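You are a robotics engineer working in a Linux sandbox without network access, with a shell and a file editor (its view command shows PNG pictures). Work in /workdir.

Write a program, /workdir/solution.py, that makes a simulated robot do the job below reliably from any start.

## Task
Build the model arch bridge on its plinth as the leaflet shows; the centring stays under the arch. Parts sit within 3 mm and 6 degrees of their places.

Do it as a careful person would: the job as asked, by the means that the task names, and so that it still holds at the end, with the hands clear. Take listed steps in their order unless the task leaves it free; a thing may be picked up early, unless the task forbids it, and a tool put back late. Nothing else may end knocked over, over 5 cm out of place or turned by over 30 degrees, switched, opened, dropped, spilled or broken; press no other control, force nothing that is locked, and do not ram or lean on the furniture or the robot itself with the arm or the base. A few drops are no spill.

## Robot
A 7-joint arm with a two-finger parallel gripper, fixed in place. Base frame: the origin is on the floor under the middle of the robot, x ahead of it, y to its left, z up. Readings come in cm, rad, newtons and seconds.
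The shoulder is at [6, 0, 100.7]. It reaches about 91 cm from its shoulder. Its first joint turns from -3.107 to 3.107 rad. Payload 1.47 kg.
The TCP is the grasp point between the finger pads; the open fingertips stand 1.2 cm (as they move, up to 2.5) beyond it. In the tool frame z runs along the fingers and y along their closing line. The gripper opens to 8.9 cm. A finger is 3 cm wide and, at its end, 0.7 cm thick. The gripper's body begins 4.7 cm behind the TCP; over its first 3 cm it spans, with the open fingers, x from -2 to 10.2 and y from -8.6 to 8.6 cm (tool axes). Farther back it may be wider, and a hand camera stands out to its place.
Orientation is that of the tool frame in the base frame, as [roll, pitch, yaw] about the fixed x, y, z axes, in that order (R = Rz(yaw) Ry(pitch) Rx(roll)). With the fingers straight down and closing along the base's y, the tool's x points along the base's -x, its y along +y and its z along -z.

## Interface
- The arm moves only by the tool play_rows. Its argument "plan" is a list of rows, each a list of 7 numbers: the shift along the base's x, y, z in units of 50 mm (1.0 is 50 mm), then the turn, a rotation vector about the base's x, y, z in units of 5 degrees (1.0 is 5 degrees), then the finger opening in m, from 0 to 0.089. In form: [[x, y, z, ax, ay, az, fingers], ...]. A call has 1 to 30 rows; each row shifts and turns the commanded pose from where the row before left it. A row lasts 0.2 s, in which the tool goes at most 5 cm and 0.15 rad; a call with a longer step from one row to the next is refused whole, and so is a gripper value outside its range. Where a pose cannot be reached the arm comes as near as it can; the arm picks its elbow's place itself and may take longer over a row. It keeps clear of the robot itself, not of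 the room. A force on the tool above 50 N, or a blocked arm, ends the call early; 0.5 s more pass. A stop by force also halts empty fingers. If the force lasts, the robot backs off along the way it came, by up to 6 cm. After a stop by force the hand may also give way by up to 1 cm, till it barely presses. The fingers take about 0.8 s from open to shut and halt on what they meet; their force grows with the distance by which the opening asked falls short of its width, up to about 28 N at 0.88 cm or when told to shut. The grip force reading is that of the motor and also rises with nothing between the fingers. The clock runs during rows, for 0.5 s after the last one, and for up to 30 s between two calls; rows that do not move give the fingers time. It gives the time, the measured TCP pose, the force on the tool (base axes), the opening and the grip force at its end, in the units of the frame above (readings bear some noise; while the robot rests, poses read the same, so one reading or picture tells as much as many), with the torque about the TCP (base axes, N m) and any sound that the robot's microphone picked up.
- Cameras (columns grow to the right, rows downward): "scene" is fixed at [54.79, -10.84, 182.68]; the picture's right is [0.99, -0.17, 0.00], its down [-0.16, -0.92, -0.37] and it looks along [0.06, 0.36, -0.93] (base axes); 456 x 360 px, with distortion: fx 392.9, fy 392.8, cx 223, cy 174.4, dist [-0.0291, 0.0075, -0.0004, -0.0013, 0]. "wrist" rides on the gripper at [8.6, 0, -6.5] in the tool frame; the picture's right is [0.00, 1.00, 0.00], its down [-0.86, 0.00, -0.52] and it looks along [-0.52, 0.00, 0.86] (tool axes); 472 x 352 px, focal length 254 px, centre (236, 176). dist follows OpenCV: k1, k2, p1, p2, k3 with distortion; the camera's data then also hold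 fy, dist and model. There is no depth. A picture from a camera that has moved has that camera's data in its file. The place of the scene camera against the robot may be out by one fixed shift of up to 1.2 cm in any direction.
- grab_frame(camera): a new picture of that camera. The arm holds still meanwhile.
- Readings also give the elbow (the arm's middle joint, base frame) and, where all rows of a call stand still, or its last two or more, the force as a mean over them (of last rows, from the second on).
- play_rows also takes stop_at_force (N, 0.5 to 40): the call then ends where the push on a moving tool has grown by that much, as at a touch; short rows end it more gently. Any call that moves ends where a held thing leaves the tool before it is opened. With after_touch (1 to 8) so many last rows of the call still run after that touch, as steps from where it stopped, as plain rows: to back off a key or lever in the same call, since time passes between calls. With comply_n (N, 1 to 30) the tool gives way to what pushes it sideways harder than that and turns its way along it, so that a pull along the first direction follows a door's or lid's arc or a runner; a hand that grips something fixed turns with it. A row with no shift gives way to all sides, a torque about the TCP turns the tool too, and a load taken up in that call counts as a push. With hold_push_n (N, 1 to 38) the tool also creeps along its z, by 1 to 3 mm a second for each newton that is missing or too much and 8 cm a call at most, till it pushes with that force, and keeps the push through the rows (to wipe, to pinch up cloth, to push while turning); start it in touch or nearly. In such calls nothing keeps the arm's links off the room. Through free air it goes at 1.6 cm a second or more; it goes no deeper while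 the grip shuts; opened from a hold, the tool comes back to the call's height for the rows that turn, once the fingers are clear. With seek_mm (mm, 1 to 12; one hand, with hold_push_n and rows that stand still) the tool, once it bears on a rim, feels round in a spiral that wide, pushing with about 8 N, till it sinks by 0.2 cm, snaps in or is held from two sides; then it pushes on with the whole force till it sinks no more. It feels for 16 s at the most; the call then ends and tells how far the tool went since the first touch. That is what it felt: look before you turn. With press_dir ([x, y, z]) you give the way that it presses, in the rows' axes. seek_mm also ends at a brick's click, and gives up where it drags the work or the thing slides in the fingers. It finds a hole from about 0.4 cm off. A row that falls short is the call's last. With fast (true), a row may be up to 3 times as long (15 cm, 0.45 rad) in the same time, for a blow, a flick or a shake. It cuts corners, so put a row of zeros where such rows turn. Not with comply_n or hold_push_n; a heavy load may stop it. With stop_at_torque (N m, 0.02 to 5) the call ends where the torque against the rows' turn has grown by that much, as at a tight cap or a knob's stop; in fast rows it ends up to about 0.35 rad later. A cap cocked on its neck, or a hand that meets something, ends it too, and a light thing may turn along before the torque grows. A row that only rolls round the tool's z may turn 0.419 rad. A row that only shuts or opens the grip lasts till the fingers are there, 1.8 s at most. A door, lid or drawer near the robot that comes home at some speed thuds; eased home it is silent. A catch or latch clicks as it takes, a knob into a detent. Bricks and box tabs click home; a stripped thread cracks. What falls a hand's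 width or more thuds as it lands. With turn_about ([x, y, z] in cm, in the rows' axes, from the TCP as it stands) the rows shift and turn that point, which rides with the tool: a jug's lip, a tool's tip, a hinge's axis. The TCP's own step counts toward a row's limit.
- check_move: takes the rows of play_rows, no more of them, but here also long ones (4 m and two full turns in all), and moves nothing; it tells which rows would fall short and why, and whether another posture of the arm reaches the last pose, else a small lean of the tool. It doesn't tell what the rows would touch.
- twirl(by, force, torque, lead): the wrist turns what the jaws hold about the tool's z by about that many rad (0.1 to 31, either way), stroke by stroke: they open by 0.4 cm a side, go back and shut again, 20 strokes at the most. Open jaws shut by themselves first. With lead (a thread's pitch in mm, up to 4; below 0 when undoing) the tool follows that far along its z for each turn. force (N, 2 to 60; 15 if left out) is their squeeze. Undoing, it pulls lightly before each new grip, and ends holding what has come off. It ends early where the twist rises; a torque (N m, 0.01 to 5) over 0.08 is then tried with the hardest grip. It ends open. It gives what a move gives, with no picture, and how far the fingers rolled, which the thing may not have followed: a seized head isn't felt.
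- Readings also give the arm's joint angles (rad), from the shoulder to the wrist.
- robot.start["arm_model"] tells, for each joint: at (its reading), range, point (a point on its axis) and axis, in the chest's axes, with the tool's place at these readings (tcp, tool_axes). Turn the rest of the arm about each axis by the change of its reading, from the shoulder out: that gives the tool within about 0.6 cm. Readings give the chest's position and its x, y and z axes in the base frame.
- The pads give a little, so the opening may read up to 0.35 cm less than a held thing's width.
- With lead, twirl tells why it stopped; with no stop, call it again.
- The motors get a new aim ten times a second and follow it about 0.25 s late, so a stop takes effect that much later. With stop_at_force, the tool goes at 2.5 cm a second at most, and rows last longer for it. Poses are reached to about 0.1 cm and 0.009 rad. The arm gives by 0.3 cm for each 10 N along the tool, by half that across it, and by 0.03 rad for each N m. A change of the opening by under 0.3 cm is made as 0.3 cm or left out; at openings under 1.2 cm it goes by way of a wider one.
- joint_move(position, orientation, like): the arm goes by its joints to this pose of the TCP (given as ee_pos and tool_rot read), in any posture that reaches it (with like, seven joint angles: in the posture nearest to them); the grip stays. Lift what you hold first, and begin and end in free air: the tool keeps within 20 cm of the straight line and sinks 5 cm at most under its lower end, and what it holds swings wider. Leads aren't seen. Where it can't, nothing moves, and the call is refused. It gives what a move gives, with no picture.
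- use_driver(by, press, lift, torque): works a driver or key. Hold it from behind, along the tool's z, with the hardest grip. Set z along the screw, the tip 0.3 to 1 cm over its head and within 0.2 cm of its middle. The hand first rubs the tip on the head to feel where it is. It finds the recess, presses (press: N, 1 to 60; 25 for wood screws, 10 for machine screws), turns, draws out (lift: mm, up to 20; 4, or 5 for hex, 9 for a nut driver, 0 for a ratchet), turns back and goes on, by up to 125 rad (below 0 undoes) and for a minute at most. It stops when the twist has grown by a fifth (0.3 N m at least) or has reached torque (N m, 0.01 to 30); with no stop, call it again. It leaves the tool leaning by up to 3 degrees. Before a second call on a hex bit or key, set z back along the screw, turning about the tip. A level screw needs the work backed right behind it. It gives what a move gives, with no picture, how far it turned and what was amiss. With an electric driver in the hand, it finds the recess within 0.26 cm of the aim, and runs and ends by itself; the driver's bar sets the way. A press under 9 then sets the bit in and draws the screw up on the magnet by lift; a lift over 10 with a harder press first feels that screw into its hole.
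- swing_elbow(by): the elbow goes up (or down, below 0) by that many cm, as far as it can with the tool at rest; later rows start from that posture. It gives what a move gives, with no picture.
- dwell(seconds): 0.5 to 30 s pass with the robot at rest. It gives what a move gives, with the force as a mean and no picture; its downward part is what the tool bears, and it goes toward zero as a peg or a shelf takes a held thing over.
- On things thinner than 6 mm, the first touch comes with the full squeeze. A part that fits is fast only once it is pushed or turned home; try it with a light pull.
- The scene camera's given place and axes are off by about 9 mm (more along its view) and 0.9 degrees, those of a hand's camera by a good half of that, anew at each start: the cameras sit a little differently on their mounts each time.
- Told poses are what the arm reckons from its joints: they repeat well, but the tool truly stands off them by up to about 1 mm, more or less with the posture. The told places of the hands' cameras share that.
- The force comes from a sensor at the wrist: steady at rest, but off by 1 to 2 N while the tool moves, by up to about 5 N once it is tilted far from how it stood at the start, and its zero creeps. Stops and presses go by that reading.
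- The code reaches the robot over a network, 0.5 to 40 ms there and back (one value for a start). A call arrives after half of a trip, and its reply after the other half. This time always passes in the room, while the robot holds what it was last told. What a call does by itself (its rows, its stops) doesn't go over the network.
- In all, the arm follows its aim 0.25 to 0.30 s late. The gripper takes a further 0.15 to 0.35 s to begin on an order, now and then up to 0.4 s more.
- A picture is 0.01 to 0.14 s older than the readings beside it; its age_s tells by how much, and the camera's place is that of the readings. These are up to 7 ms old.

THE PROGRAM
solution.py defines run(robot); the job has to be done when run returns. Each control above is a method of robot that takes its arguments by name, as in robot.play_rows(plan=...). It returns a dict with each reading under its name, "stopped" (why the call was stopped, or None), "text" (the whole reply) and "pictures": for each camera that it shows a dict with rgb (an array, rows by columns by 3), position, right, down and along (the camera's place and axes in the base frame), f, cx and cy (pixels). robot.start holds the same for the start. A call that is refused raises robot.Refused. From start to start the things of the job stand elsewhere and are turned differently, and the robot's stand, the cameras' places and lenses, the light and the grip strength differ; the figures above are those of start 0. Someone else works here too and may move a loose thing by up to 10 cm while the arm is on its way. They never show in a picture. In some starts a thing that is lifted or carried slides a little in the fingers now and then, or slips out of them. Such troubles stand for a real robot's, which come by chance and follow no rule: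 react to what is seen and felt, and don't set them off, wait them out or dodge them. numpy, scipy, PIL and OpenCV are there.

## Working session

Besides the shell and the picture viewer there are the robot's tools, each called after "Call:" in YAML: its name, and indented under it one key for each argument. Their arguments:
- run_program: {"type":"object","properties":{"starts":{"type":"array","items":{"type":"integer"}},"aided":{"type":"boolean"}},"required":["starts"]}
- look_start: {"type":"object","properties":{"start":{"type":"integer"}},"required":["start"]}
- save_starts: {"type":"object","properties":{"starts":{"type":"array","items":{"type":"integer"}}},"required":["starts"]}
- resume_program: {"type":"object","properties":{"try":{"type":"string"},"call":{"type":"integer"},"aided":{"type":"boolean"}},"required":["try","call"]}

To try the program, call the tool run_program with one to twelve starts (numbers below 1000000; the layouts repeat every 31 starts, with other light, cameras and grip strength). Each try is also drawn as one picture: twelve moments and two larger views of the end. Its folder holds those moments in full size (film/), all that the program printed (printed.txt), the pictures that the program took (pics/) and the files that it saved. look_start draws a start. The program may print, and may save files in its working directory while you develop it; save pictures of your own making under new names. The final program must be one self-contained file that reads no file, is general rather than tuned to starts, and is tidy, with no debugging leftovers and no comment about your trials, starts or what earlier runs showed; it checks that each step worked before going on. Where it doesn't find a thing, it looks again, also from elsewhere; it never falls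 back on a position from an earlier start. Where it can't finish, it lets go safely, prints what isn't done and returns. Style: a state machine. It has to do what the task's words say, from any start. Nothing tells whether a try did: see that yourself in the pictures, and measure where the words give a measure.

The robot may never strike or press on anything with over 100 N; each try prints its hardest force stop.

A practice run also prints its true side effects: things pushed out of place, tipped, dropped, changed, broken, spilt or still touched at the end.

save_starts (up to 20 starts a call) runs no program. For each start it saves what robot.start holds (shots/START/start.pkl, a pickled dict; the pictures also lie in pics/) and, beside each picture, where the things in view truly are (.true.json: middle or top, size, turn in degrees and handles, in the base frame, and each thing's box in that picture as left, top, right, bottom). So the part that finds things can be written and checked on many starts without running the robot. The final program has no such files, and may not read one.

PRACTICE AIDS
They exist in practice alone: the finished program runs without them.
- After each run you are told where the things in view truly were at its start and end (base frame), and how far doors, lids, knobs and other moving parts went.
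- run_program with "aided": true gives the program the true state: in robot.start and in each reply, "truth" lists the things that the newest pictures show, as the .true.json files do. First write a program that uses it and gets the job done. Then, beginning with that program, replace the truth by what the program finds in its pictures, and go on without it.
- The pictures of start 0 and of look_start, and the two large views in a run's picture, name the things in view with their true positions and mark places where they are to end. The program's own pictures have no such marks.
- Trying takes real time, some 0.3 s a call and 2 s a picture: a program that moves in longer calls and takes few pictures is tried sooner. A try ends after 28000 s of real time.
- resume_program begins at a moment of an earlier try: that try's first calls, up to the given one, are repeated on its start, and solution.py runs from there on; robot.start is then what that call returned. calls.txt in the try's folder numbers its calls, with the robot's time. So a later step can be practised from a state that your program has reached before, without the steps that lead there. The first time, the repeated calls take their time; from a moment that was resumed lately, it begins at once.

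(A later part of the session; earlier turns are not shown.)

```bash
cd /workdir && cat src/a_head.py src/b_kin.py src/c_shape.py src/d_kit.py
```

```text
"""Builds the model arch bridge on its plinth.

Lengths are in cm and angles in rad; a pose is a 4 x 4 matrix.  The "site" frame lies on the board under
the middle of the plinth as first found, with x along the bridge, y towards the leaflet and z up.
"""
import functools
import itertools

import cv2
import numpy as np
from scipy.linalg import block_diag
from scipy.optimize import linear_sum_assignment
from scipy.sparse.csgraph import dijkstra
from scipy.spatial import ConvexHull
from scipy.spatial.transform import Rotation

DEG = np.pi / 180
X, Y, Z = np.eye(3)


# ---------------------------------------------------------------- poses

def turn(vector):
    """Rotation matrix of a rotation vector (or of a stack of them)."""
    return Rotation.from_rotvec(vector).as_matrix()


def turn_vector(matrix):
    return Rotation.from_matrix(matrix).as_rotvec()


def pose(place=(0, 0, 0), rotation=np.eye(3)):
    out = np.eye(4)
    out[:3, :3], out[:3, 3] = rotation, place
    return out


def inverse(p):
    return pose(-p[:3, :3].T @ p[:3, 3], p[:3, :3].T)


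def apply(p, points):
    return np.asarray(points) @ p[:3, :3].T + p[:3, 3]


def shifted(p, shift):
    """The pose (or each of a stack) shifted in the base frame."""
    out = np.array(p)
    out[..., :3, 3] += shift
    return out


def nudged(p, step):
    """The pose shifted by step[:3] and turned about its own origin by step[3:]."""
    return pose(p[:3, 3] + step[:3], turn(step[3:]) @ p[:3, :3])


def difference(a, b):
    """The step that nudges pose a to pose b."""
    return np.r_[b[:3, 3] - a[:3, 3], turn_vector(b[:3, :3] @ a[:3, :3].T)]


def norm(v):
    return np.sqrt(np.sum(np.square(v), axis=-1))


def unit(v):
    return v / np.maximum(norm(v), 1e-12)[..., None]


def wrapped(angle):
    return (angle + np.pi) % (2 * np.pi) - np.pi


def within(value, bounds):
    return (value > bounds[0]) & (value < bounds[1])


def poses(places, rotations):
    """A stack of poses."""
    out = np.tile(np.eye(4), (len(rotations), 1, 1))
    out[:, :3, :3], out[:, :3, 3] = rotations, places
    return out


def hand_turn(yaw, tilt=0.0):
    """Tool axes with the camera on the side `yaw`; a positive tilt swings the fingers towards that side."""
    return turn(Z * yaw) @ turn(-Y * tilt) @ np.diag([1.0, -1.0, -1.0])


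# ---------------------------------------------------------------- the arm's kinematics

def about_y(angle):
    c, s, out = np.cos(angle), np.sin(angle), np.zeros(np.shape(angle) + (3, 3))
    out[..., 0, 0], out[..., 0, 2], out[..., 1, 1], out[..., 2, 0], out[..., 2, 2] = c, s, 1, -s, c
    return out


def about_z(angle):
    c, s, out = np.cos(angle), np.sin(angle), np.zeros(np.shape(angle) + (3, 3))
    out[..., 0, 0], out[..., 0, 1], out[..., 1, 0], out[..., 1, 1], out[..., 2, 2] = c, -s, s, c, 1
    return out


class Kinematics:
    """Closed-form kinematics of the arm, whose joints turn about z, y, z, y, z, y, z when it stands upright."""

    def __init__(self, start):
        model = start["arm_model"]
        points = np.vstack([model["point"], model["tcp"]])
        axes = unit(np.array(model["axis"], float))
        for i, angle in enumerate(model["at"]):
            back = turn(-axes[i] * angle)
            points[i + 1:] = (points[i + 1:] - points[i]) @ back.T + points[i]
            axes[i + 1:] = axes[i + 1:] @ back.T
        points[:, 1] = 0
        self.shoulder = np.array(start["chest position"]) + points[1]
        self.upper, self.fore, self.hand = points[3] - points[1], points[5] - points[3], points[7] - points[5]
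        self.low, self.high = np.array(model["range"]).T

    def forward(self, q):
        """Tool poses, elbows and wrists for a stack of joint angles."""
        q = np.atleast_2d(q).T
        upper = about_z(q[0]) @ about_y(q[1]) @ about_z(q[2])
        fore = upper @ about_y(q[3])
        hand = fore @ about_z(q[4]) @ about_y(q[5])
        elbow = self.shoulder + upper @ self.upper
        wrist = elbow + fore @ self.fore
        tool = np.tile(np.eye(4), (q.shape[1], 1, 1))
        tool[:, :3, :3], tool[:, :3, 3] = hand @ about_z(q[6] + np.pi), wrist + hand @ self.hand
        return tool, elbow, wrist

    def postures(self, tools, steps=96):
        """All postures for a stack of tool poses: the index of the pose, the joint angles and their strain."""
        last = np.linspace(self.low[6] + 0.06, self.high[6] - 0.06, steps)
        hand = tools[:, None, :3, :3] @ about_z(-last - np.pi)
        reach = tools[:, None, :3, 3] - hand @ self.hand - self.shoulder
        a, b = norm(self.upper), norm(self.fore)
        which, k = np.nonzero((norm(reach) < a + b - 0.03) & (norm(reach) > 22))
        hand, reach, last = hand[which, k], reach[which, k], last[k]
        straight = np.arctan2(self.upper[0], self.upper[2]) - np.arctan2(self.fore[0], self.fore[2])
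        bend = straight + np.arccos((norm(reach) ** 2 - a * a - b * b) / (2 * a * b))
        line = unit(self.upper + about_y(bend) @ self.fore)
        across = np.cross(Y, line)
        roll_axis = about_y(bend)[:, :, 2]
        u = unit(reach)
        e1 = unit(np.cross(np.cross(Z, u), u))
        e2 = np.cross(u, e1)
        pitch_axis = hand[:, :, 1]
        c1, c2 = np.sum(e1 * pitch_axis, 1), np.sum(e2 * pitch_axis, 1)
        ratio = -np.sum(roll_axis * line, 1) * np.sum(u * pitch_axis, 1) / (
            np.sum(roll_axis * across, 1) * np.hypot(c1, c2) + 1e-12)
        ok = np.tile(np.flatnonzero(np.abs(ratio) < 1), 2)
        swivel = wrapped(np.arctan2(c2, c1)[ok] + np.repeat([1, -1], len(ok) // 2) * np.arccos(ratio[ok]))
        ok, swivel = ok[np.abs(swivel) < 1.75], swivel[np.abs(swivel) < 1.75]
        down = np.cos(swivel)[:, None] * e1[ok] + np.sin(swivel)[:, None] * e2[ok]
        own = np.stack([across[ok], np.broadcast_to(Y, (len(ok), 3)), line[ok]], 1)
        upper = np.stack([down, np.cross(u[ok], down), u[ok]], 2) @ own
        wrist = (upper @ about_y(bend[ok])).transpose(0, 2, 1) @ hand[ok]
        q = np.stack([np.arctan2(upper[:, 1, 2], upper[:, 0, 2]), np.arccos(np.clip(upper[:, 2, 2], -1, 1)),
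                      np.arctan2(upper[:, 2, 1], -upper[:, 2, 0]), bend[ok],
                      np.arctan2(-wrist[:, 0, 1], wrist[:, 1, 1]), np.arctan2(-wrist[:, 2, 0], wrist[:, 2, 2]),
                      last[ok]], 1)
        mirrored = q * [1, -1, 1, 1, 1, 1, 1] + [np.pi, 0, np.pi, 0, 0, 0, 0]
        mirrored[:, [0, 2]] = wrapped(mirrored[:, [0, 2]])
        q, which, swivel = np.vstack([q, mirrored]), np.tile(which[ok], 2), np.tile(swivel, 2)
        room = np.minimum(q - self.low, self.high - q)
        strain = (0.6 * swivel ** 2 + 0.12 * q[:, 4] ** 2 + 0.1 * q[:, 2] ** 2
                  + 6 * np.sum(np.maximum(0.5 - room, 0) ** 2, 1) + 6 * np.maximum(straight + 0.6 - q[:, 3], 0) ** 2)
        ok = room.min(1) > 0.05
        return which[ok], q[ok], strain[ok]

    def best(self, tools, near=None, pull=0.08):
        """For each tool pose the least strained posture (close to `near`, if given); strain is inf if none."""
        tools = np.reshape(tools, (-1, 4, 4))
        angles, strains = np.zeros((len(tools), 7)), np.full(len(tools), np.inf)
        for first in range(0, len(tools), 500):
            which, q, strain = self.postures(tools[first:first + 500], 96 if len(tools) > 20 else 600)
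            rank = strain if near is None else strain + pull * np.sum((q - near) ** 2, 1)
            order = np.argsort(-rank)
            angles[first + which[order]], strains[first + which[order]] = q[order], strain[order]
        return angles, strains


# ---------------------------------------------------------------- shapes

class Solid:
    """A convex body: its corners, and its faces as outward normals with offsets."""

    def __init__(self, corners):
        self.corners = np.array(corners, float)
        hull = ConvexHull(self.corners)
        faces = np.unique(hull.equations.round(6), axis=0)
        self.normals, self.offsets, self.volume = faces[:, :3], faces[:, 3], hull.volume
        self.middle = self.corners.mean(0)
        self.radius = norm(self.corners - self.middle).max()

    def distance(self, points):
        """How far the points lie outside (never overrated); below zero inside."""
        return np.max(points @ self.normals.T + self.offsets, axis=-1)

    def hides(self, eye, points, margin=0.0):
        """Whether the body, grown by the margin, lies between the eye and each point."""
        outside = self.normals @ eye + self.offsets - margin
        rate = (points - eye) @ self.normals.T
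        rate = np.where(np.abs(rate) < 1e-9, 1e-9, rate)
        cut = -outside / rate
        return np.max(np.where(rate < 0, cut, 0), axis=-1) < np.min(np.where(rate > 0, cut, 1), axis=-1)


def box(xs, ys, zs):
    return Solid([(x, y, z) for x in xs for y in ys for z in zs])


def slab(outline, half):
    """The convex outline in the x-z plane, drawn out to y = +-half."""
    return Solid([(x, y, z) for x, z in outline for y in (-half, half)])


def slab_edges(outline, half):
    """Edges (start, end, face normal, face normal, face width, face width) of an anticlockwise outline drawn out."""
    points = np.array([(x, 0.0, z) for x, z in outline])
    sides = np.roll(points, -1, 0) - points
    normals, lengths = unit(np.cross(Y, sides)), norm(sides)
    edges = []
    for i, point in enumerate(points):
        for side in (-Y, Y):
            edges.append((point + half * side, point + sides[i] + half * side, normals[i], side, 2 * half, 3.0))
        edges.append((point - half * Y, point + half * Y, normals[i - 1], normals[i], lengths[i - 1], lengths[i]))
    return edges


def box_edges(xs, ys, zs):
    middle = Y * np.mean(ys)
    outline = [(xs[0], zs[0]), (xs[1], zs[0]), (xs[1], zs[1]), (xs[0], zs[1])]
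    edges = slab_edges(outline, (ys[1] - ys[0]) / 2)
    sizes = np.array([xs[1] - xs[0], ys[1] - ys[0], zs[1] - zs[0]])
    return [(a + middle, b + middle, m, n, np.abs(n) @ sizes, np.abs(m) @ sizes) for a, b, m, n, _, _ in edges]


def drawn_edges(points, normal=Z, width=9.0):
    """The closed border of a patch that lies flat on a face."""
    points = np.array(points, float)
    return [(a, b, normal, normal, width, width) for a, b in zip(points, np.roll(points, -1, 0))]


def ring(x, z, radius, count=10):
    return [(x + radius * np.cos(a), radius * np.sin(a), z) for a in np.arange(count) * 2 * np.pi / count]


class Shape:
    """The room that a thing takes (convex solids) and its looks: its edges and the range of log(red / green)."""

    def __init__(self, name, solids, edges, redness=(-9, 9)):
        self.name, self.solids, self.redness = name, solids, redness
        self.starts, self.ends, self.normal_a, self.normal_b, self.width_a, self.width_b = (
            np.array(column, float) for column in zip(*edges))
        self.corners = np.vstack([s.corners for s in solids])
        self.middle = (self.corners.min(0) + self.corners.max(0)) / 2
        self.radius = norm(self.corners - self.middle).max()
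        self.weights = np.minimum(5 / norm(self.ends - self.starts), 1)
        self.core = np.vstack([0.45 * s.middle + 0.55 * s.corners for s in solids if s.radius > 1.5])
        self.volume = sum(s.volume for s in solids)
        self.balance = sum(s.volume * s.middle for s in solids) / self.volume
        self._samples = {}

    def distance(self, points):
        return np.min([solid.distance(points) for solid in self.solids], axis=0)

    def resting_turns(self, tipping=0.0):
        """A rotation for each face on which the shape lies firm, even on a top that slopes by `tipping`."""
        hull, turns = Solid(self.corners), []
        around = np.arange(8) * 45 * DEG
        downs = np.c_[np.tan(tipping) * np.cos(around), np.tan(tipping) * np.sin(around), -np.ones(8)]
        for normal, offset in zip(hull.normals, hull.offsets):
            rotation = Rotation.align_vectors([-Z], [normal])[0].as_matrix()
            if hull.distance(self.balance - (normal @ self.balance + offset) * downs @ rotation).max() < 1e-4:
                turns.append(rotation)
        return np.array(turns)

    def samples(self, spacing):
        """Points along the edges, their directions, and the edge that each lies on."""
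        spacing = 0.1 * 1.3 ** round(np.log(spacing / 0.1) / np.log(1.3))
        if spacing not in self._samples:
            counts = np.maximum(np.round(norm(self.ends - self.starts) / spacing).astype(int) - 1, 1)
            edge = np.repeat(np.arange(len(counts)), counts)
            part = np.concatenate([np.arange(1, n + 1) / (n + 1) for n in counts])[:, None]
            along = (self.ends - self.starts)[edge]
            self._samples[spacing] = self.starts[edge] + part * along, unit(along), edge
        return self._samples[spacing]


class Thing:
    """A shape at a pose in the base frame."""

    def __init__(self, shape, at):
        self.shape, self.at = shape, at

    @property
    def middle(self):
        return apply(self.at, self.shape.middle)

    def hides(self, eye, points, margin=0.0):
        back = inverse(self.at)
        eye, points = apply(back, eye), apply(back, points)
        hidden = np.zeros(points.shape[:-1], bool)
        ray = unit(points - eye)
        near = norm(np.cross(self.shape.middle - eye, ray)) < self.shape.radius + 2 * max(margin, 0)
        if near.any():
            hidden[near] = np.any([solid.hides(eye, points[near], margin) for solid in self.shape.solids], axis=0)
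        return hidden

    def distance(self, points):
        return self.shape.distance(apply(inverse(self.at), points))


# ---------------------------------------------------------------- the kit

HALF = 2.2                    # half the width of every part
WEDGE = 24 * DEG              # the angle that one stone spans
INNER, OUTER, KEY_OUTER = 7.5, 10.3, 10.8
FLOOR = 1.2                   # the floor of the plinth's pocket, over the board
RAIL = 1.7                    # the top of the rails round that pocket
ARCH_CENTRE = -1.0            # over the pocket's floor
PIER_TOP, PEG_TOP, PEG_X = 9.8, 10.6, 11.5
PIER_X = 10.0                 # from the middle of the bridge to a pier's origin
DESK = -1.5                   # the desk's top, over the board
BOARD_X, BOARD_Y = (-34.0, 34.0), (-17.5, 11.5)
WATER_X, WATER_Y = 6.04, (2.41, 4.71)
PALE, WOODEN, RED = (-0.06, 0.36), (0.1, 0.52), (0.4, 1.3)


def on_arch(radius, angle):
    return radius * np.sin(angle), ARCH_CENTRE + radius * np.cos(angle)


def stone_shape(name, outer, redness):
    """The origin is the middle of the narrow face, on which the stone stands."""
    low, high = INNER * np.sin(WEDGE / 2), outer * np.sin(WEDGE / 2)
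    height = (outer - INNER) * np.cos(WEDGE / 2)
    outline = [(-low, 0), (low, 0), (high, height), (-high, height)]
    return Shape(name, [slab(outline, HALF)], slab_edges(outline, HALF), redness)


def pier_shape():
    """The origin is the middle of the foot; the seat for the arch faces -x."""
    nose, seat = (np.subtract(on_arch(r, 2.5 * WEDGE), (PIER_X, 0)) for r in (INNER, OUTER))
    inside, outside = seat[0] + 0.5, -nose[0]
    outline = [(nose[0], 0), (outside, 0), (outside, PIER_TOP), (inside, PIER_TOP), (inside, seat[1]), seat, nose]
    peg = PEG_X - PIER_X
    solids = [box((inside, outside), (-HALF, HALF), (0, PIER_TOP)),
              slab([outline[0], (inside + 1, 0), (inside + 1, seat[1]), seat, nose], HALF),
              box((peg - 0.3, peg + 0.3), (-0.3, 0.3), (PIER_TOP - 1, PEG_TOP))]
    return Shape("pier", solids, distinct(slab_edges(outline, HALF)), PALE)


def centring_shape():
    right = [(6.45, 0), (6.45, 2.78), on_arch(INNER, 1.5 * WEDGE), on_arch(INNER, 0.5 * WEDGE)]
    outline = right + [(-x, z) for x, z in right[::-1]]
    return Shape("centring", [slab(outline, HALF)], distinct(slab_edges(outline, HALF)), WOODEN)


def roadway_shape():
    ends, deck = (-13.5, 13.5), 0.7
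    boxes = [(ends, (-HALF, HALF), (0, deck)), (ends, (-HALF, -1.7), (deck, 1.9)), (ends, (1.7, HALF), (deck, 1.9))]
    edges = [edge for sizes in boxes for edge in box_edges(*sizes)]
    for x in (-PEG_X, PEG_X):
        edges += drawn_edges(ring(x, deck, 0.35, 8))
    return Shape("roadway", [box(*sizes) for sizes in boxes], edges, PALE)


def plinth_shape():
    def frame(x, ys, z):
        return [(-x, ys[0], z), (x, ys[0], z), (x, ys[1], z), (-x, ys[1], z)]

    edges = [e for e in box_edges((-15.46, 15.46), (-4.97, 4.97), (0, FLOOR)) if e[0][2] + e[1][2] == 0]
    edges += drawn_edges(frame(15.28, (-4.74, 4.74), RAIL))
    solids = [box((-15.4, 15.4), (-4.9, 4.9), (0, FLOOR))]
    for side in (-1, 1):
        edges += drawn_edges(frame(WATER_X, np.multiply(WATER_Y, side), RAIL))
        solids += [box((-15.2, 15.2), (2.28 * side, 4.7 * side), (0, RAIL)),
                   box((13.58 * side, 15.2 * side), (-4.7, 4.7), (0, RAIL))]
    return Shape("plinth", solids, edges)


def distinct(edges):
    """Without the shallow creases, which hardly show."""
    return [edge for edge in edges if np.dot(edge[2], edge[3]) < 0.8]


def plain(name, *solids):
    """A shape that is kept clear of, but not looked for."""
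    return Shape(name, list(solids), drawn_edges(solids[0].corners[:2]))


STONE, KEYSTONE = stone_shape("arch stone", OUTER, PALE), stone_shape("keystone", KEY_OUTER, RED)
PIER, CENTRING, ROADWAY, PLINTH = pier_shape(), centring_shape(), roadway_shape(), plinth_shape()
KIT = {ROADWAY: 1, PIER: 2, CENTRING: 1, KEYSTONE: 1, STONE: 4}
BOARD = plain("board", box(BOARD_X, BOARD_Y, (-9, 0)))
DESK_TOP = plain("desk", box((-150, 150), (-22, 90), (-9, DESK)))
DESK_THINGS = plain("things on the desk", box((-150, -49), (-22, 90), (DESK, 2)), box((51, 150), (-22, 90), (DESK, 3)),
                    box((-150, 150), (30, 90), (DESK, 8)), box((-150, 150), (38, 90), (DESK, 22)))
LEAFLET = plain("leaflet", Solid([(x, y, z) for x in (-21, 21) for y, z in ((12.0, DESK), (32, DESK), (20.6, 25.2),
                                                                           (22, 25.2))]))

UNSEEN = plain("room where parts may stand", box((-48, 48), (-22, 26), (DESK, 11)))
UNSURE = plain("room where anything may stand", box((-70, 70), (-25, 90), (DESK, 17)),
               box((-28, 28), (6, 90), (DESK, 32)))


class Slot:
    """A part's place in the plinth's frame, the leaflet's step that fills it, and the height to line up at."""

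    def __init__(self, name, shape, step, at, hover):
        self.name, self.shape, self.step, self.hover = name, shape, step, hover
        self.ways = [at] if shape is PIER else [at, at @ pose(rotation=about_z(np.pi))]

    def nearest(self, plinth, at):
        """Of the ways round that the part fits, the pose nearest to `at`."""
        return min((plinth.at @ way for way in self.ways), key=lambda way: norm(difference(at, way)[3:]))

    def miss(self, plinth, thing):
        """How far the thing's middle lies from the place (cm), and how far it is turned (rad)."""
        way = self.nearest(plinth, thing.at)
        return norm(apply(way, self.shape.middle) - thing.middle), norm(difference(thing.at, way)[3:])


def in_arch(wedges):
    x, z = on_arch(INNER * np.cos(WEDGE / 2), wedges * WEDGE)
    return pose((x, 0, FLOOR + z), about_y(wedges * WEDGE))


SLOTS = [Slot("left pier", PIER, 1, pose((-PIER_X, 0, FLOOR), about_z(np.pi)), 2.0),
         Slot("right pier", PIER, 1, pose((PIER_X, 0, FLOOR)), 2.0),
         Slot("centring", CENTRING, 2, pose((0, 0, FLOOR)), 5.5),
         Slot("left lower stone", STONE, 3, in_arch(-2), 5.0),
         Slot("right lower stone", STONE, 3, in_arch(2), 5.0),
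         Slot("left upper stone", STONE, 4, in_arch(-1), 3.5),
         Slot("right upper stone", STONE, 4, in_arch(1), 3.5),
         Slot("keystone", KEYSTONE, 5, in_arch(0), 4.0),
         Slot("roadway", ROADWAY, 6, pose((0, 0, FLOOR + PIER_TOP)), 2.5)]
```

```bash
cd /workdir && cat src/g_room.py src/h_arm.py src/i_grips.py
```

```text
# ---------------------------------------------------------------- keeping clear

OPEN = 8.9
BODY = [Solid([(x * a, y * b, z) for a, b, z in ((2.3, 5.0, -4.6), (3.7, 4.9, -15)) for x in (-1, 1) for y in (-1, 1)]),
        Solid([(x, y, z) for x, z in ((9.5, -6.3), (7.2, -7.5), (8.4, -9.8), (10.8, -8.6)) for y in (-1.3, 1.3)]),
        Solid([(x, y, z) for x, z in ((7.6, -8.3), (3.2, -11.0), (3.6, -12.3), (8.3, -9.4)) for y in (-0.6, 0.6)]),
        box((-5.7, -3.0), (-2, 2), (-11.7, -8.0)),
        box((-3.7, 3.7), (-5.0, 5.0), (-18, -15))]


def hand_solids(opening, held=None):
    """The hand's solids in the tool frame, each with the gap to keep; `held` is a Thing posed in that frame."""
    fingers = finger_solids(opening)
    solids = [(s, 0.0 if i % 4 < 3 else 0.2) for i, s in enumerate(fingers)] + [(s, 0.3) for s in BODY]
    if held is not None:
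        solids += [(Solid(apply(held.at, s.corners)), 0.0) for s in held.shape.solids]
    return solids


def clearance(tools, solids, obstacles, enough=3.0):
    """For each tool pose, the least room between the tool's solids and the obstacles, up to `enough`."""
    tools = np.reshape(tools, (-1, 4, 4))
    room = np.full(len(tools), enough)
    middles, radii = np.array([s.middle for s, _ in solids]), np.array([s.radius + gap for s, gap in solids])
    for thing in obstacles:
        local = inverse(thing.at) @ tools
        axes, places = local[:, :3, :3], local[:, :3, 3]
        centres = middles @ axes.transpose(0, 2, 1) + places[:, None]
        for fixed in thing.shape.solids:
            near = fixed.distance(centres) - radii < room[:, None]
            for k in np.flatnonzero(near.any(0)):
                (solid, gap), rows = solids[k], np.flatnonzero(near[:, k] & (room > -0.5))
                ours = solid.corners @ axes[rows].transpose(0, 2, 1) + places[rows, None]
                theirs = (fixed.corners - places[rows, None]) @ axes[rows]
                apart = np.maximum(((ours @ fixed.normals.T).min(1) + fixed.offsets).max(1),
                                   ((theirs @ solid.normals.T).min(1) + solid.offsets).max(1))
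                room[rows] = np.minimum(room[rows], apart - gap)
    return room


def arm_clearance(kinematics, postures, obstacles):
    """For each posture, the least room between the obstacles and the links from the elbow to the flange."""
    tools, elbows, wrists = kinematics.forward(postures)
    axis = [tools[:, :3, 3] - back * tools[:, :3, 2] for back in (20, 25)]
    centres = np.stack([elbows + part * (wrists - elbows) for part in (0, 0.3, 0.55, 0.8, 1)] + axis, 1)
    radii = np.array([7.5, 7.5, 7.5, 7.5, 7.0, 4.6, 5.0])
    return np.min([(thing.distance(centres) - radii).min(1) for thing in obstacles], axis=0, initial=99.0)


# ---------------------------------------------------------------- moving the arm

class Trouble(Exception):
    """A step has not worked."""


class NoWay(Trouble):
    """The arm can't get somewhere."""


class Arm:
    """The robot's controls, with the commanded pose kept in `aim`."""

    def __init__(self, robot):
        self.robot, self.kinematics, self.mount = robot, Kinematics(robot.start), Mount()
        self.reading, self.opening = robot.start, OPEN
        self.aim = self.measured
        self.held = self.last_picture = None

    @property
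    def measured(self):
        return pose(self.reading["ee_pos"], Rotation.from_euler("xyz", self.reading["tool_rot"]).as_matrix())

    @property
    def joints(self):
        return np.array(self.reading["joint angles"], float)

    @property
    def width(self):
        return self.reading["grip_width"]

    @property
    def force(self):
        return np.array(self.reading["ft_force"], float)

    @property
    def moment(self):
        return np.array(self.reading["moment"], float)

    def note(self, reply, aim):
        """Takes in a reply; true if the move has come to its aim."""
        self.reading = reply
        miss = difference(self.measured, aim)
        arrived = not reply["stopped"] and norm(miss[:3]) < 0.35 and norm(miss[3:]) < 0.03
        self.aim = aim if arrived else self.measured
        if not arrived: log("  not arrived", reply["stopped"], miss)
        return arrived

    def slide(self, goal, speed=8.0, touch=None):
        """Goes straight to the pose at that many cm a second, or till the push has grown by `touch` N."""
        step = difference(self.aim, goal)
        count = int(min(max(norm(step[:3]) / (0.2 * speed), norm(step[3:]) / 0.1), 29)) + 1
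        row = [float(v) for v in np.r_[step[:3] / 5, step[3:] / (5 * DEG)] / count] + [self.opening / 100]
        guard = {} if touch is None else {"stop_at_force": touch}
        return self.note(self.robot.play_rows(plan=[row] * count, **guard), goal)

    def set_fingers(self, *openings):
        """Goes through the openings, the last of which is kept."""
        self.opening = float(min(openings[-1], OPEN))
        plan = [[0.0] * 6 + [float(min(opening, OPEN)) / 100] for opening in openings]
        self.note(self.robot.play_rows(plan=plan + plan[-1:]), self.aim)

    def rest(self):
        self.note(self.robot.dwell(seconds=0.5), self.aim)

    def picture(self):
        self.rest()
        self.last_picture = self.robot.grab_frame(camera="wrist")["pictures"]["wrist"]
        view = View(self.last_picture, self.width, self.mount)
        log("picture", view)
        return view

    def room(self, postures, thing):
        """For each posture, the room between the thing and the arm with what it holds."""
        tools, solids = self.kinematics.forward(postures)[0], hand_solids(self.width, self.held)
        return np.minimum(clearance(tools, solids, [thing]), arm_clearance(self.kinematics, postures, [thing]))

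    def path_is_free(self, first, last, obstacles, wanted):
        """Whether the path by the joints keeps that far from all things, or near its ends as far as they do."""
        part = np.linspace(0, 1, int(np.abs(last - first).max() / 0.025) + 4)
        postures = first + part[:, None] * (last - first)
        tools = self.kinematics.forward(postures)[0]
        places = tools[:, :3, 3]
        line = unit(places[-1] - places[0])
        nearest = places[0] + np.clip((places - places[0]) @ line, 0, norm(places[-1] - places[0]))[:, None] * line
        if norm(places - nearest).max() > 16 or places[:, 2].min() < places[[0, -1], 2].min() - 3.5:
            return False
        gone = np.r_[0, np.cumsum(norm(np.diff(places, axis=0)) + 10 * norm(np.diff(tools[:, :3, 0], axis=0)))]
        growth = 0.15 * np.maximum(np.array([gone, gone[-1] - gone]) - 3, 0) - 0.1
        rooms = (self.room(postures, thing) for thing in obstacles)
        return all(np.all(room >= np.minimum(np.min(room[[0, -1], None] + growth, axis=0), wanted)) for room in rooms)

    def stops(self, last, obstacles, wanted):
        """The present posture, the last one, and free ones in between: higher up, and nearer to the robot."""
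        postures, ends = [self.joints, last], self.kinematics.forward([self.joints, last])[0][:, :3, 3]
        for part in np.linspace(0, 1, 7):
            near, place = self.joints + part * (last - self.joints), ends[0] + part * (ends[1] - ends[0])
            places = [place + rise * Z + inwards * (self.kinematics.shoulder - place) * (X + Y)
                      for rise in (0, 3, 6, 10, 14, 19, 25, 32) for inwards in (0, 0.1, 0.2, 0.32)]
            tools = poses(places, [self.kinematics.forward(near)[0][0, :3, :3]] * len(places))
            angles, strains = self.kinematics.best(tools, near, 2.0)
            postures += list(angles[strains < np.inf])
        postures = np.array(postures)
        for thing in obstacles:
            room, apart = self.room(postures, thing), norm(postures[:, None] - postures[:2])
            postures = postures[room >= np.minimum(np.min(room[:2] + apart, axis=1) - 0.1, wanted)]
        return postures

    def route(self, last, obstacles, wanted):
        """The postures that lead on a free way to the last one, or None; each leg is only checked once it is needed."""
        if self.path_is_free(self.joints, last, obstacles, wanted):
            return [last]
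        stops = self.stops(last, obstacles, wanted)
        places = self.kinematics.forward(stops)[0][:, :3, 3]
        lengths = (norm(stops[:, None] - stops) + norm(places[:, None] - places) / 20) ** 2 + 0.3

        @functools.lru_cache(maxsize=None)
        def free(a, b):
            return self.path_is_free(stops[a], stops[b], obstacles, wanted)

        for _ in range(80):
            before, way = dijkstra(lengths, indices=0, return_predecessors=True)[1], [1]
            while way[0] > 0:
                way.insert(0, before[way[0]])
            if way[0] < 0:
                break
            blocked = [leg for leg in zip(way, way[1:]) if not free(*leg)]
            if not blocked:
                short = [0]
                while short[-1] != 1:
                    short.append(next(stop for stop in way[::-1] if free(short[-1], stop)))
                return list(stops[short[1:]])
            lengths[tuple(np.transpose(blocked))] = np.inf
        return None

    def withdraw(self, obstacles, height):
        """Rises straight by the freest way till the hand and what it holds are above that height."""
        solids = hand_solids(self.width, self.held)
        rise = height - min(apply(self.aim, solid.corners)[:, 2].min() for solid, _ in solids)
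        if rise < 0.3:
            return
        inwards, back = unit((self.kinematics.shoulder - self.aim[:3, 3]) * [1, 1, 0]), -self.aim[:3, 2]
        ways = np.array([Z + a * back + b * inwards for b in (0, 0.3, 0.8) for a in (0, 1, 4)])
        shifts = rise * ways / ways[:, 2:]
        ends = poses(self.aim[:3, 3] + shifts, np.tile(self.aim[:3, :3], (len(shifts), 1, 1)))
        room = np.array([np.sum(clearance([shifted(self.aim, part * shift) for part in np.linspace(0.1, 1, 10)],
                                          solids, obstacles, 0.5)) for shift in shifts])
        cost = self.kinematics.best(ends)[1] / 20 + norm(shifts) / (20 * rise) - room
        if cost.min() == np.inf or not self.slide(ends[np.argmin(cost)], speed=2.5, touch=8):
            raise Trouble("the hand can't be drawn clear")

    def travel(self, goal, obstacles, like=None):
        """Goes by the joints to the pose, round the obstacles, ending in a posture like the one given."""
        near, pull = (self.joints, 0.08) if like is None else (like, 3.0)
        postures, strain = self.kinematics.best(goal, near, pull)
        if strain[0] == np.inf:
            raise NoWay("a pose is out of reach")
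        route = self.route(postures[0], obstacles, 1.5) or self.route(postures[0], obstacles, 0.5)
        if not route:
            raise NoWay("no free way for the arm")
        if len(route) > 1: log("  route", len(route))
        for angles in route:
            self.swing(angles)

    def swing(self, angles, halvings=3):
        """One move by the joints; where it is refused, the same path is gone in halves."""
        stop = self.kinematics.forward(angles)[0][0]
        try:
            reply = self.robot.joint_move(
                position=[float(v) for v in stop[:3, 3]], like=[float(v) for v in angles],
                orientation=[float(v) for v in Rotation.from_matrix(stop[:3, :3]).as_euler("xyz")])
        except self.robot.Refused as refusal:
            log("  refused", halvings, self.joints, angles)
            if not halvings:
                raise NoWay(f"the arm refused a move ({refusal})")
            self.swing((self.joints + angles) / 2, halvings - 1)
            return self.swing(angles, halvings - 1)
        if not self.note(reply, stop) and reply["stopped"]:
            raise Trouble(f"the arm was stopped ({reply['stopped']})")

    def look(self, target, distance, yaw, tilt, obstacles):
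        """A picture of the target from the free viewpoint that comes nearest to the wish."""
        wishes = np.array([(a, b, c, d) for a in np.arange(-180, 180, 20) * DEG for b in np.arange(-45, 46, 15) * DEG
                           for c in (-0.35, 0, 0.35) for d in (1, 1.2, 1.5) if -35 * DEG < tilt + b < 65 * DEG])
        axes = about_z(yaw + wishes[:, 0]) @ about_y(-tilt - wishes[:, 1]) @ hand_turn(0)
        rays = np.einsum("nij,nj->ni", axes @ CAMERA[:3, :3], unit(np.outer(wishes[:, 2], X) - 0.1 * Y + Z))
        eyes = target - distance * wishes[:, 3:] * rays
        tools = poses(eyes - axes @ CAMERA[:3, 3], axes)
        postures, strain = self.kinematics.best(tools, self.joints)
        wish = hand_turn(yaw, tilt) @ CAMERA[:3, :3] @ unit(Z - 0.1 * Y)
        cost = (3 * norm(rays - wish) + 0.4 * np.abs(wishes[:, 0]) + np.abs(wishes[:, 2]) + 2 * wishes[:, 3]
                + 0.5 * strain + 0.05 * np.abs(postures - self.joints).max(1))
        cost[clearance(tools, hand_solids(self.width, self.held), obstacles) < 2.5] = np.inf
        cost[arm_clearance(self.kinematics, postures, obstacles) < 2.5] = np.inf
        for thing in obstacles:
            if thing.distance(target) > 1:
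                cost += 2 * thing.hides(target, eyes)
        for k in np.argsort(cost)[:6]:
            if cost[k] < np.inf:
                try:
                    self.travel(tools[k], obstacles)
                    return self.picture()
                except NoWay:
                    continue
        raise NoWay("no viewpoint can be reached")


# ---------------------------------------------------------------- choosing grips

SPARES = (1.8, 1.0)           # how much wider than a part the fingers open
STAND_OFF = 5.0               # the way in and out along the fingers
PAD = np.array([(x, 0, -z) for x in np.arange(-1.25, 1.3, 0.5) for z in np.arange(0.25, 3.3, 0.5)])


class Grips:
    """Ways to hold a part: tool poses in its frame, with the width gripped, the middle of the contact and a cost."""

    def __init__(self, tools, widths, contacts, kinds, costs):
        self.tools, self.widths, self.contacts, self.kinds, self.costs = tools, widths, contacts, kinds, costs

    def columns(self):
        return self.tools, self.widths, self.contacts, self.kinds, self.costs

    def __getitem__(self, rows):
        return Grips(*(column[rows] for column in self.columns()))


def grips_across(shape, closing, width, through, penalty, least_area=3.2):
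    """The grips that close along an axis, on faces `width` apart and evenly about the point `through`."""
    side = unit(np.cross(closing, Z if abs(closing[2]) < 0.9 else Y))
    angles = np.arange(36) * 10 * DEG
    axes = turn(np.outer(angles, closing)) @ np.array([side, closing, np.cross(side, closing)]).T
    step, reach = (0.35, 2.8) if shape.radius < 4 else (0.6, 6.6)
    offsets = np.array([(x, 0, z) for x in np.arange(-reach, reach + 0.1, step) for z in np.arange(-reach, 3.1, step)])
    kinds = np.repeat(np.arange(len(axes)), len(offsets))
    tips = (through + offsets @ axes.transpose(0, 2, 1)).reshape(-1, 3)
    pads = tips[:, None] + PAD @ axes[kinds].transpose(0, 2, 1)
    bearing = np.min([np.clip(0.5 - shape.distance(pads + way * (width / 2 - 0.2) * closing) / 0.4, 0, 1)
                      for way in (-1, 1)], axis=0)
    areas, centres = 0.25 * bearing.sum(1), bearing @ PAD / (bearing.sum(1)[:, None] + 1e-9)
    rows = np.flatnonzero((areas > least_area) & (np.abs(centres[:, 0]) < 0.7) & (centres[:, 2] < -0.6))
    axes, tips, kinds = axes[kinds[rows]], tips[rows], kinds[rows]
    tools = poses(tips - fingertip(width) * axes[:, :, 2], axes)
    contacts = tips + np.einsum("nij,nj->ni", axes, centres[rows])
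    costs = penalty + 2.5 * np.maximum(1 - areas[rows] / 7, 0) + 0.3 * np.abs(centres[rows, 0])
    both = Grips(np.concatenate([tools, tools @ pose(rotation=about_z(np.pi))]), np.full(2 * len(rows), width),
                 np.tile(contacts, (2, 1)), np.r_[kinds, kinds + 36], np.tile(costs, 2))
    room = np.min([clearance(both.tools @ pose(-back * Z), hand_solids(width + SPARES[1]), [Thing(shape, np.eye(4))])
                   for back in (-0.3, 2, 4)], axis=0)
    return both[room > 0.15]


@functools.lru_cache(maxsize=None)
def grips_for(shape):
    """All grips on a shape; those across its front and back come cheapest."""
    pairs = [(Y, 2 * HALF, shape.middle, 0.0)]
    size = np.ptp(shape.corners, axis=0)
    if shape is PIER:
        column = shape.solids[0]
        pairs += [(X, np.ptp(column.corners[:, 0]), column.middle + 2 * Z, 0.2), (X, size[0], 1.4 * Z, 1.0)]
    else:
        pairs.append((Z, size[2], shape.middle, 0.5, 1.0 if shape is ROADWAY else 3.2))
    if shape in (STONE, KEYSTONE):
        pairs.append((X, size[0], shape.middle, 2.0, 1.5))
    sets = [grips_across(shape, *pair) for pair in pairs]
    for k, grips in enumerate(sets):
        grips.kinds += 100 * k
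    grips = Grips(*map(np.concatenate, zip(*(grips.columns() for grips in sets))))
    if shape is ROADWAY:
        grips.costs += 3.0 * ~shows_a_hole(grips.tools)
    elif shape in (STONE, KEYSTONE):
        grips.costs += 0.6 * ~shows_two_faces(shape.solids[0], grips.tools)
    return grips


def shows_two_faces(solid, tools):
    """Whether the hand camera sees two faces of the solid in these grips, and so can tell how it is turned."""
    eyes = (tools @ CAMERA)[:, :3, 3]
    return np.sum(eyes @ solid.normals.T + solid.offsets > 0.12 * norm(eyes - solid.middle)[:, None], axis=1) > 1


def shows_a_hole(tools):
    """Whether the hand camera looks steeply down on one of the roadway's holes in these grips."""
    cameras = tools @ CAMERA
    rays = unit(np.array([[-PEG_X, 0, 0.7], [PEG_X, 0, 0.7]]) - cameras[:, None, :3, 3])
    return np.any((np.sum(rays * cameras[:, None, :3, 2], 2) > np.cos(27 * DEG)) & (rays[..., 2] < -0.8), axis=1)


def access(kinematics, shape, at, grips, obstacles, least=0.15):
    """The cost (inf if it can't be done) of taking or leaving a part at a pose by each grip, and the opening for it.

    The shut hand goes straight up and down, the open one along its fingers.  `at` may be one pose for each grip.
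    """
    tools = at @ grips.tools
    levers = np.einsum("...ij,...j->...i", at[..., :2, :3], grips.contacts - shape.balance)
    tilts = np.arccos(np.clip(-tools[:, 2, 2], -1, 1))
    costs = np.where(tilts < 82 * DEG, tilts ** 2 + shape.volume * norm(levers) / 700, np.inf) + grips.costs / 2
    openings = grips.widths.copy()

    def room_along(rows, opening, steps):
        room = np.ones(len(rows))
        for step in steps:
            left = room > least
            room[left] = np.minimum(room[left], clearance(step(tools[rows[left]]), hand_solids(opening), obstacles, 1.0))
        return np.where(room > least, 4 * np.maximum(0.65 - room, 0) ** 2 + 0.3 * (1 - room), np.inf)

    rising = [functools.partial(shifted, shift=rise * Z) for rise in (0, 1, 3)]
    backing = [lambda t, back=back: t @ pose(-back * Z) for back in (0, 1.5, 3, STAND_OFF)]
    for width in np.unique(grips.widths):
        rows = np.flatnonzero((grips.widths == width) & (costs < np.inf))
        costs[rows] += room_along(rows, width, rising)
        rows = rows[costs[rows] < np.inf]
        options = [room_along(rows, width + spare, backing) + 0.8 * k for k, spare in enumerate(SPARES)]
        costs[rows] += np.min(options, axis=0)
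        openings[rows] += np.take(SPARES, np.argmin(options, axis=0))
    for step in (rising[0], rising[-1], backing[-1]):
        rows = np.flatnonzero(costs < np.inf)
        postures, strains = kinematics.best(step(tools[rows]))
        costs[rows] += np.where(arm_clearance(kinematics, postures, obstacles) > 0.8, strains / 5, np.inf)
    return costs, openings
```

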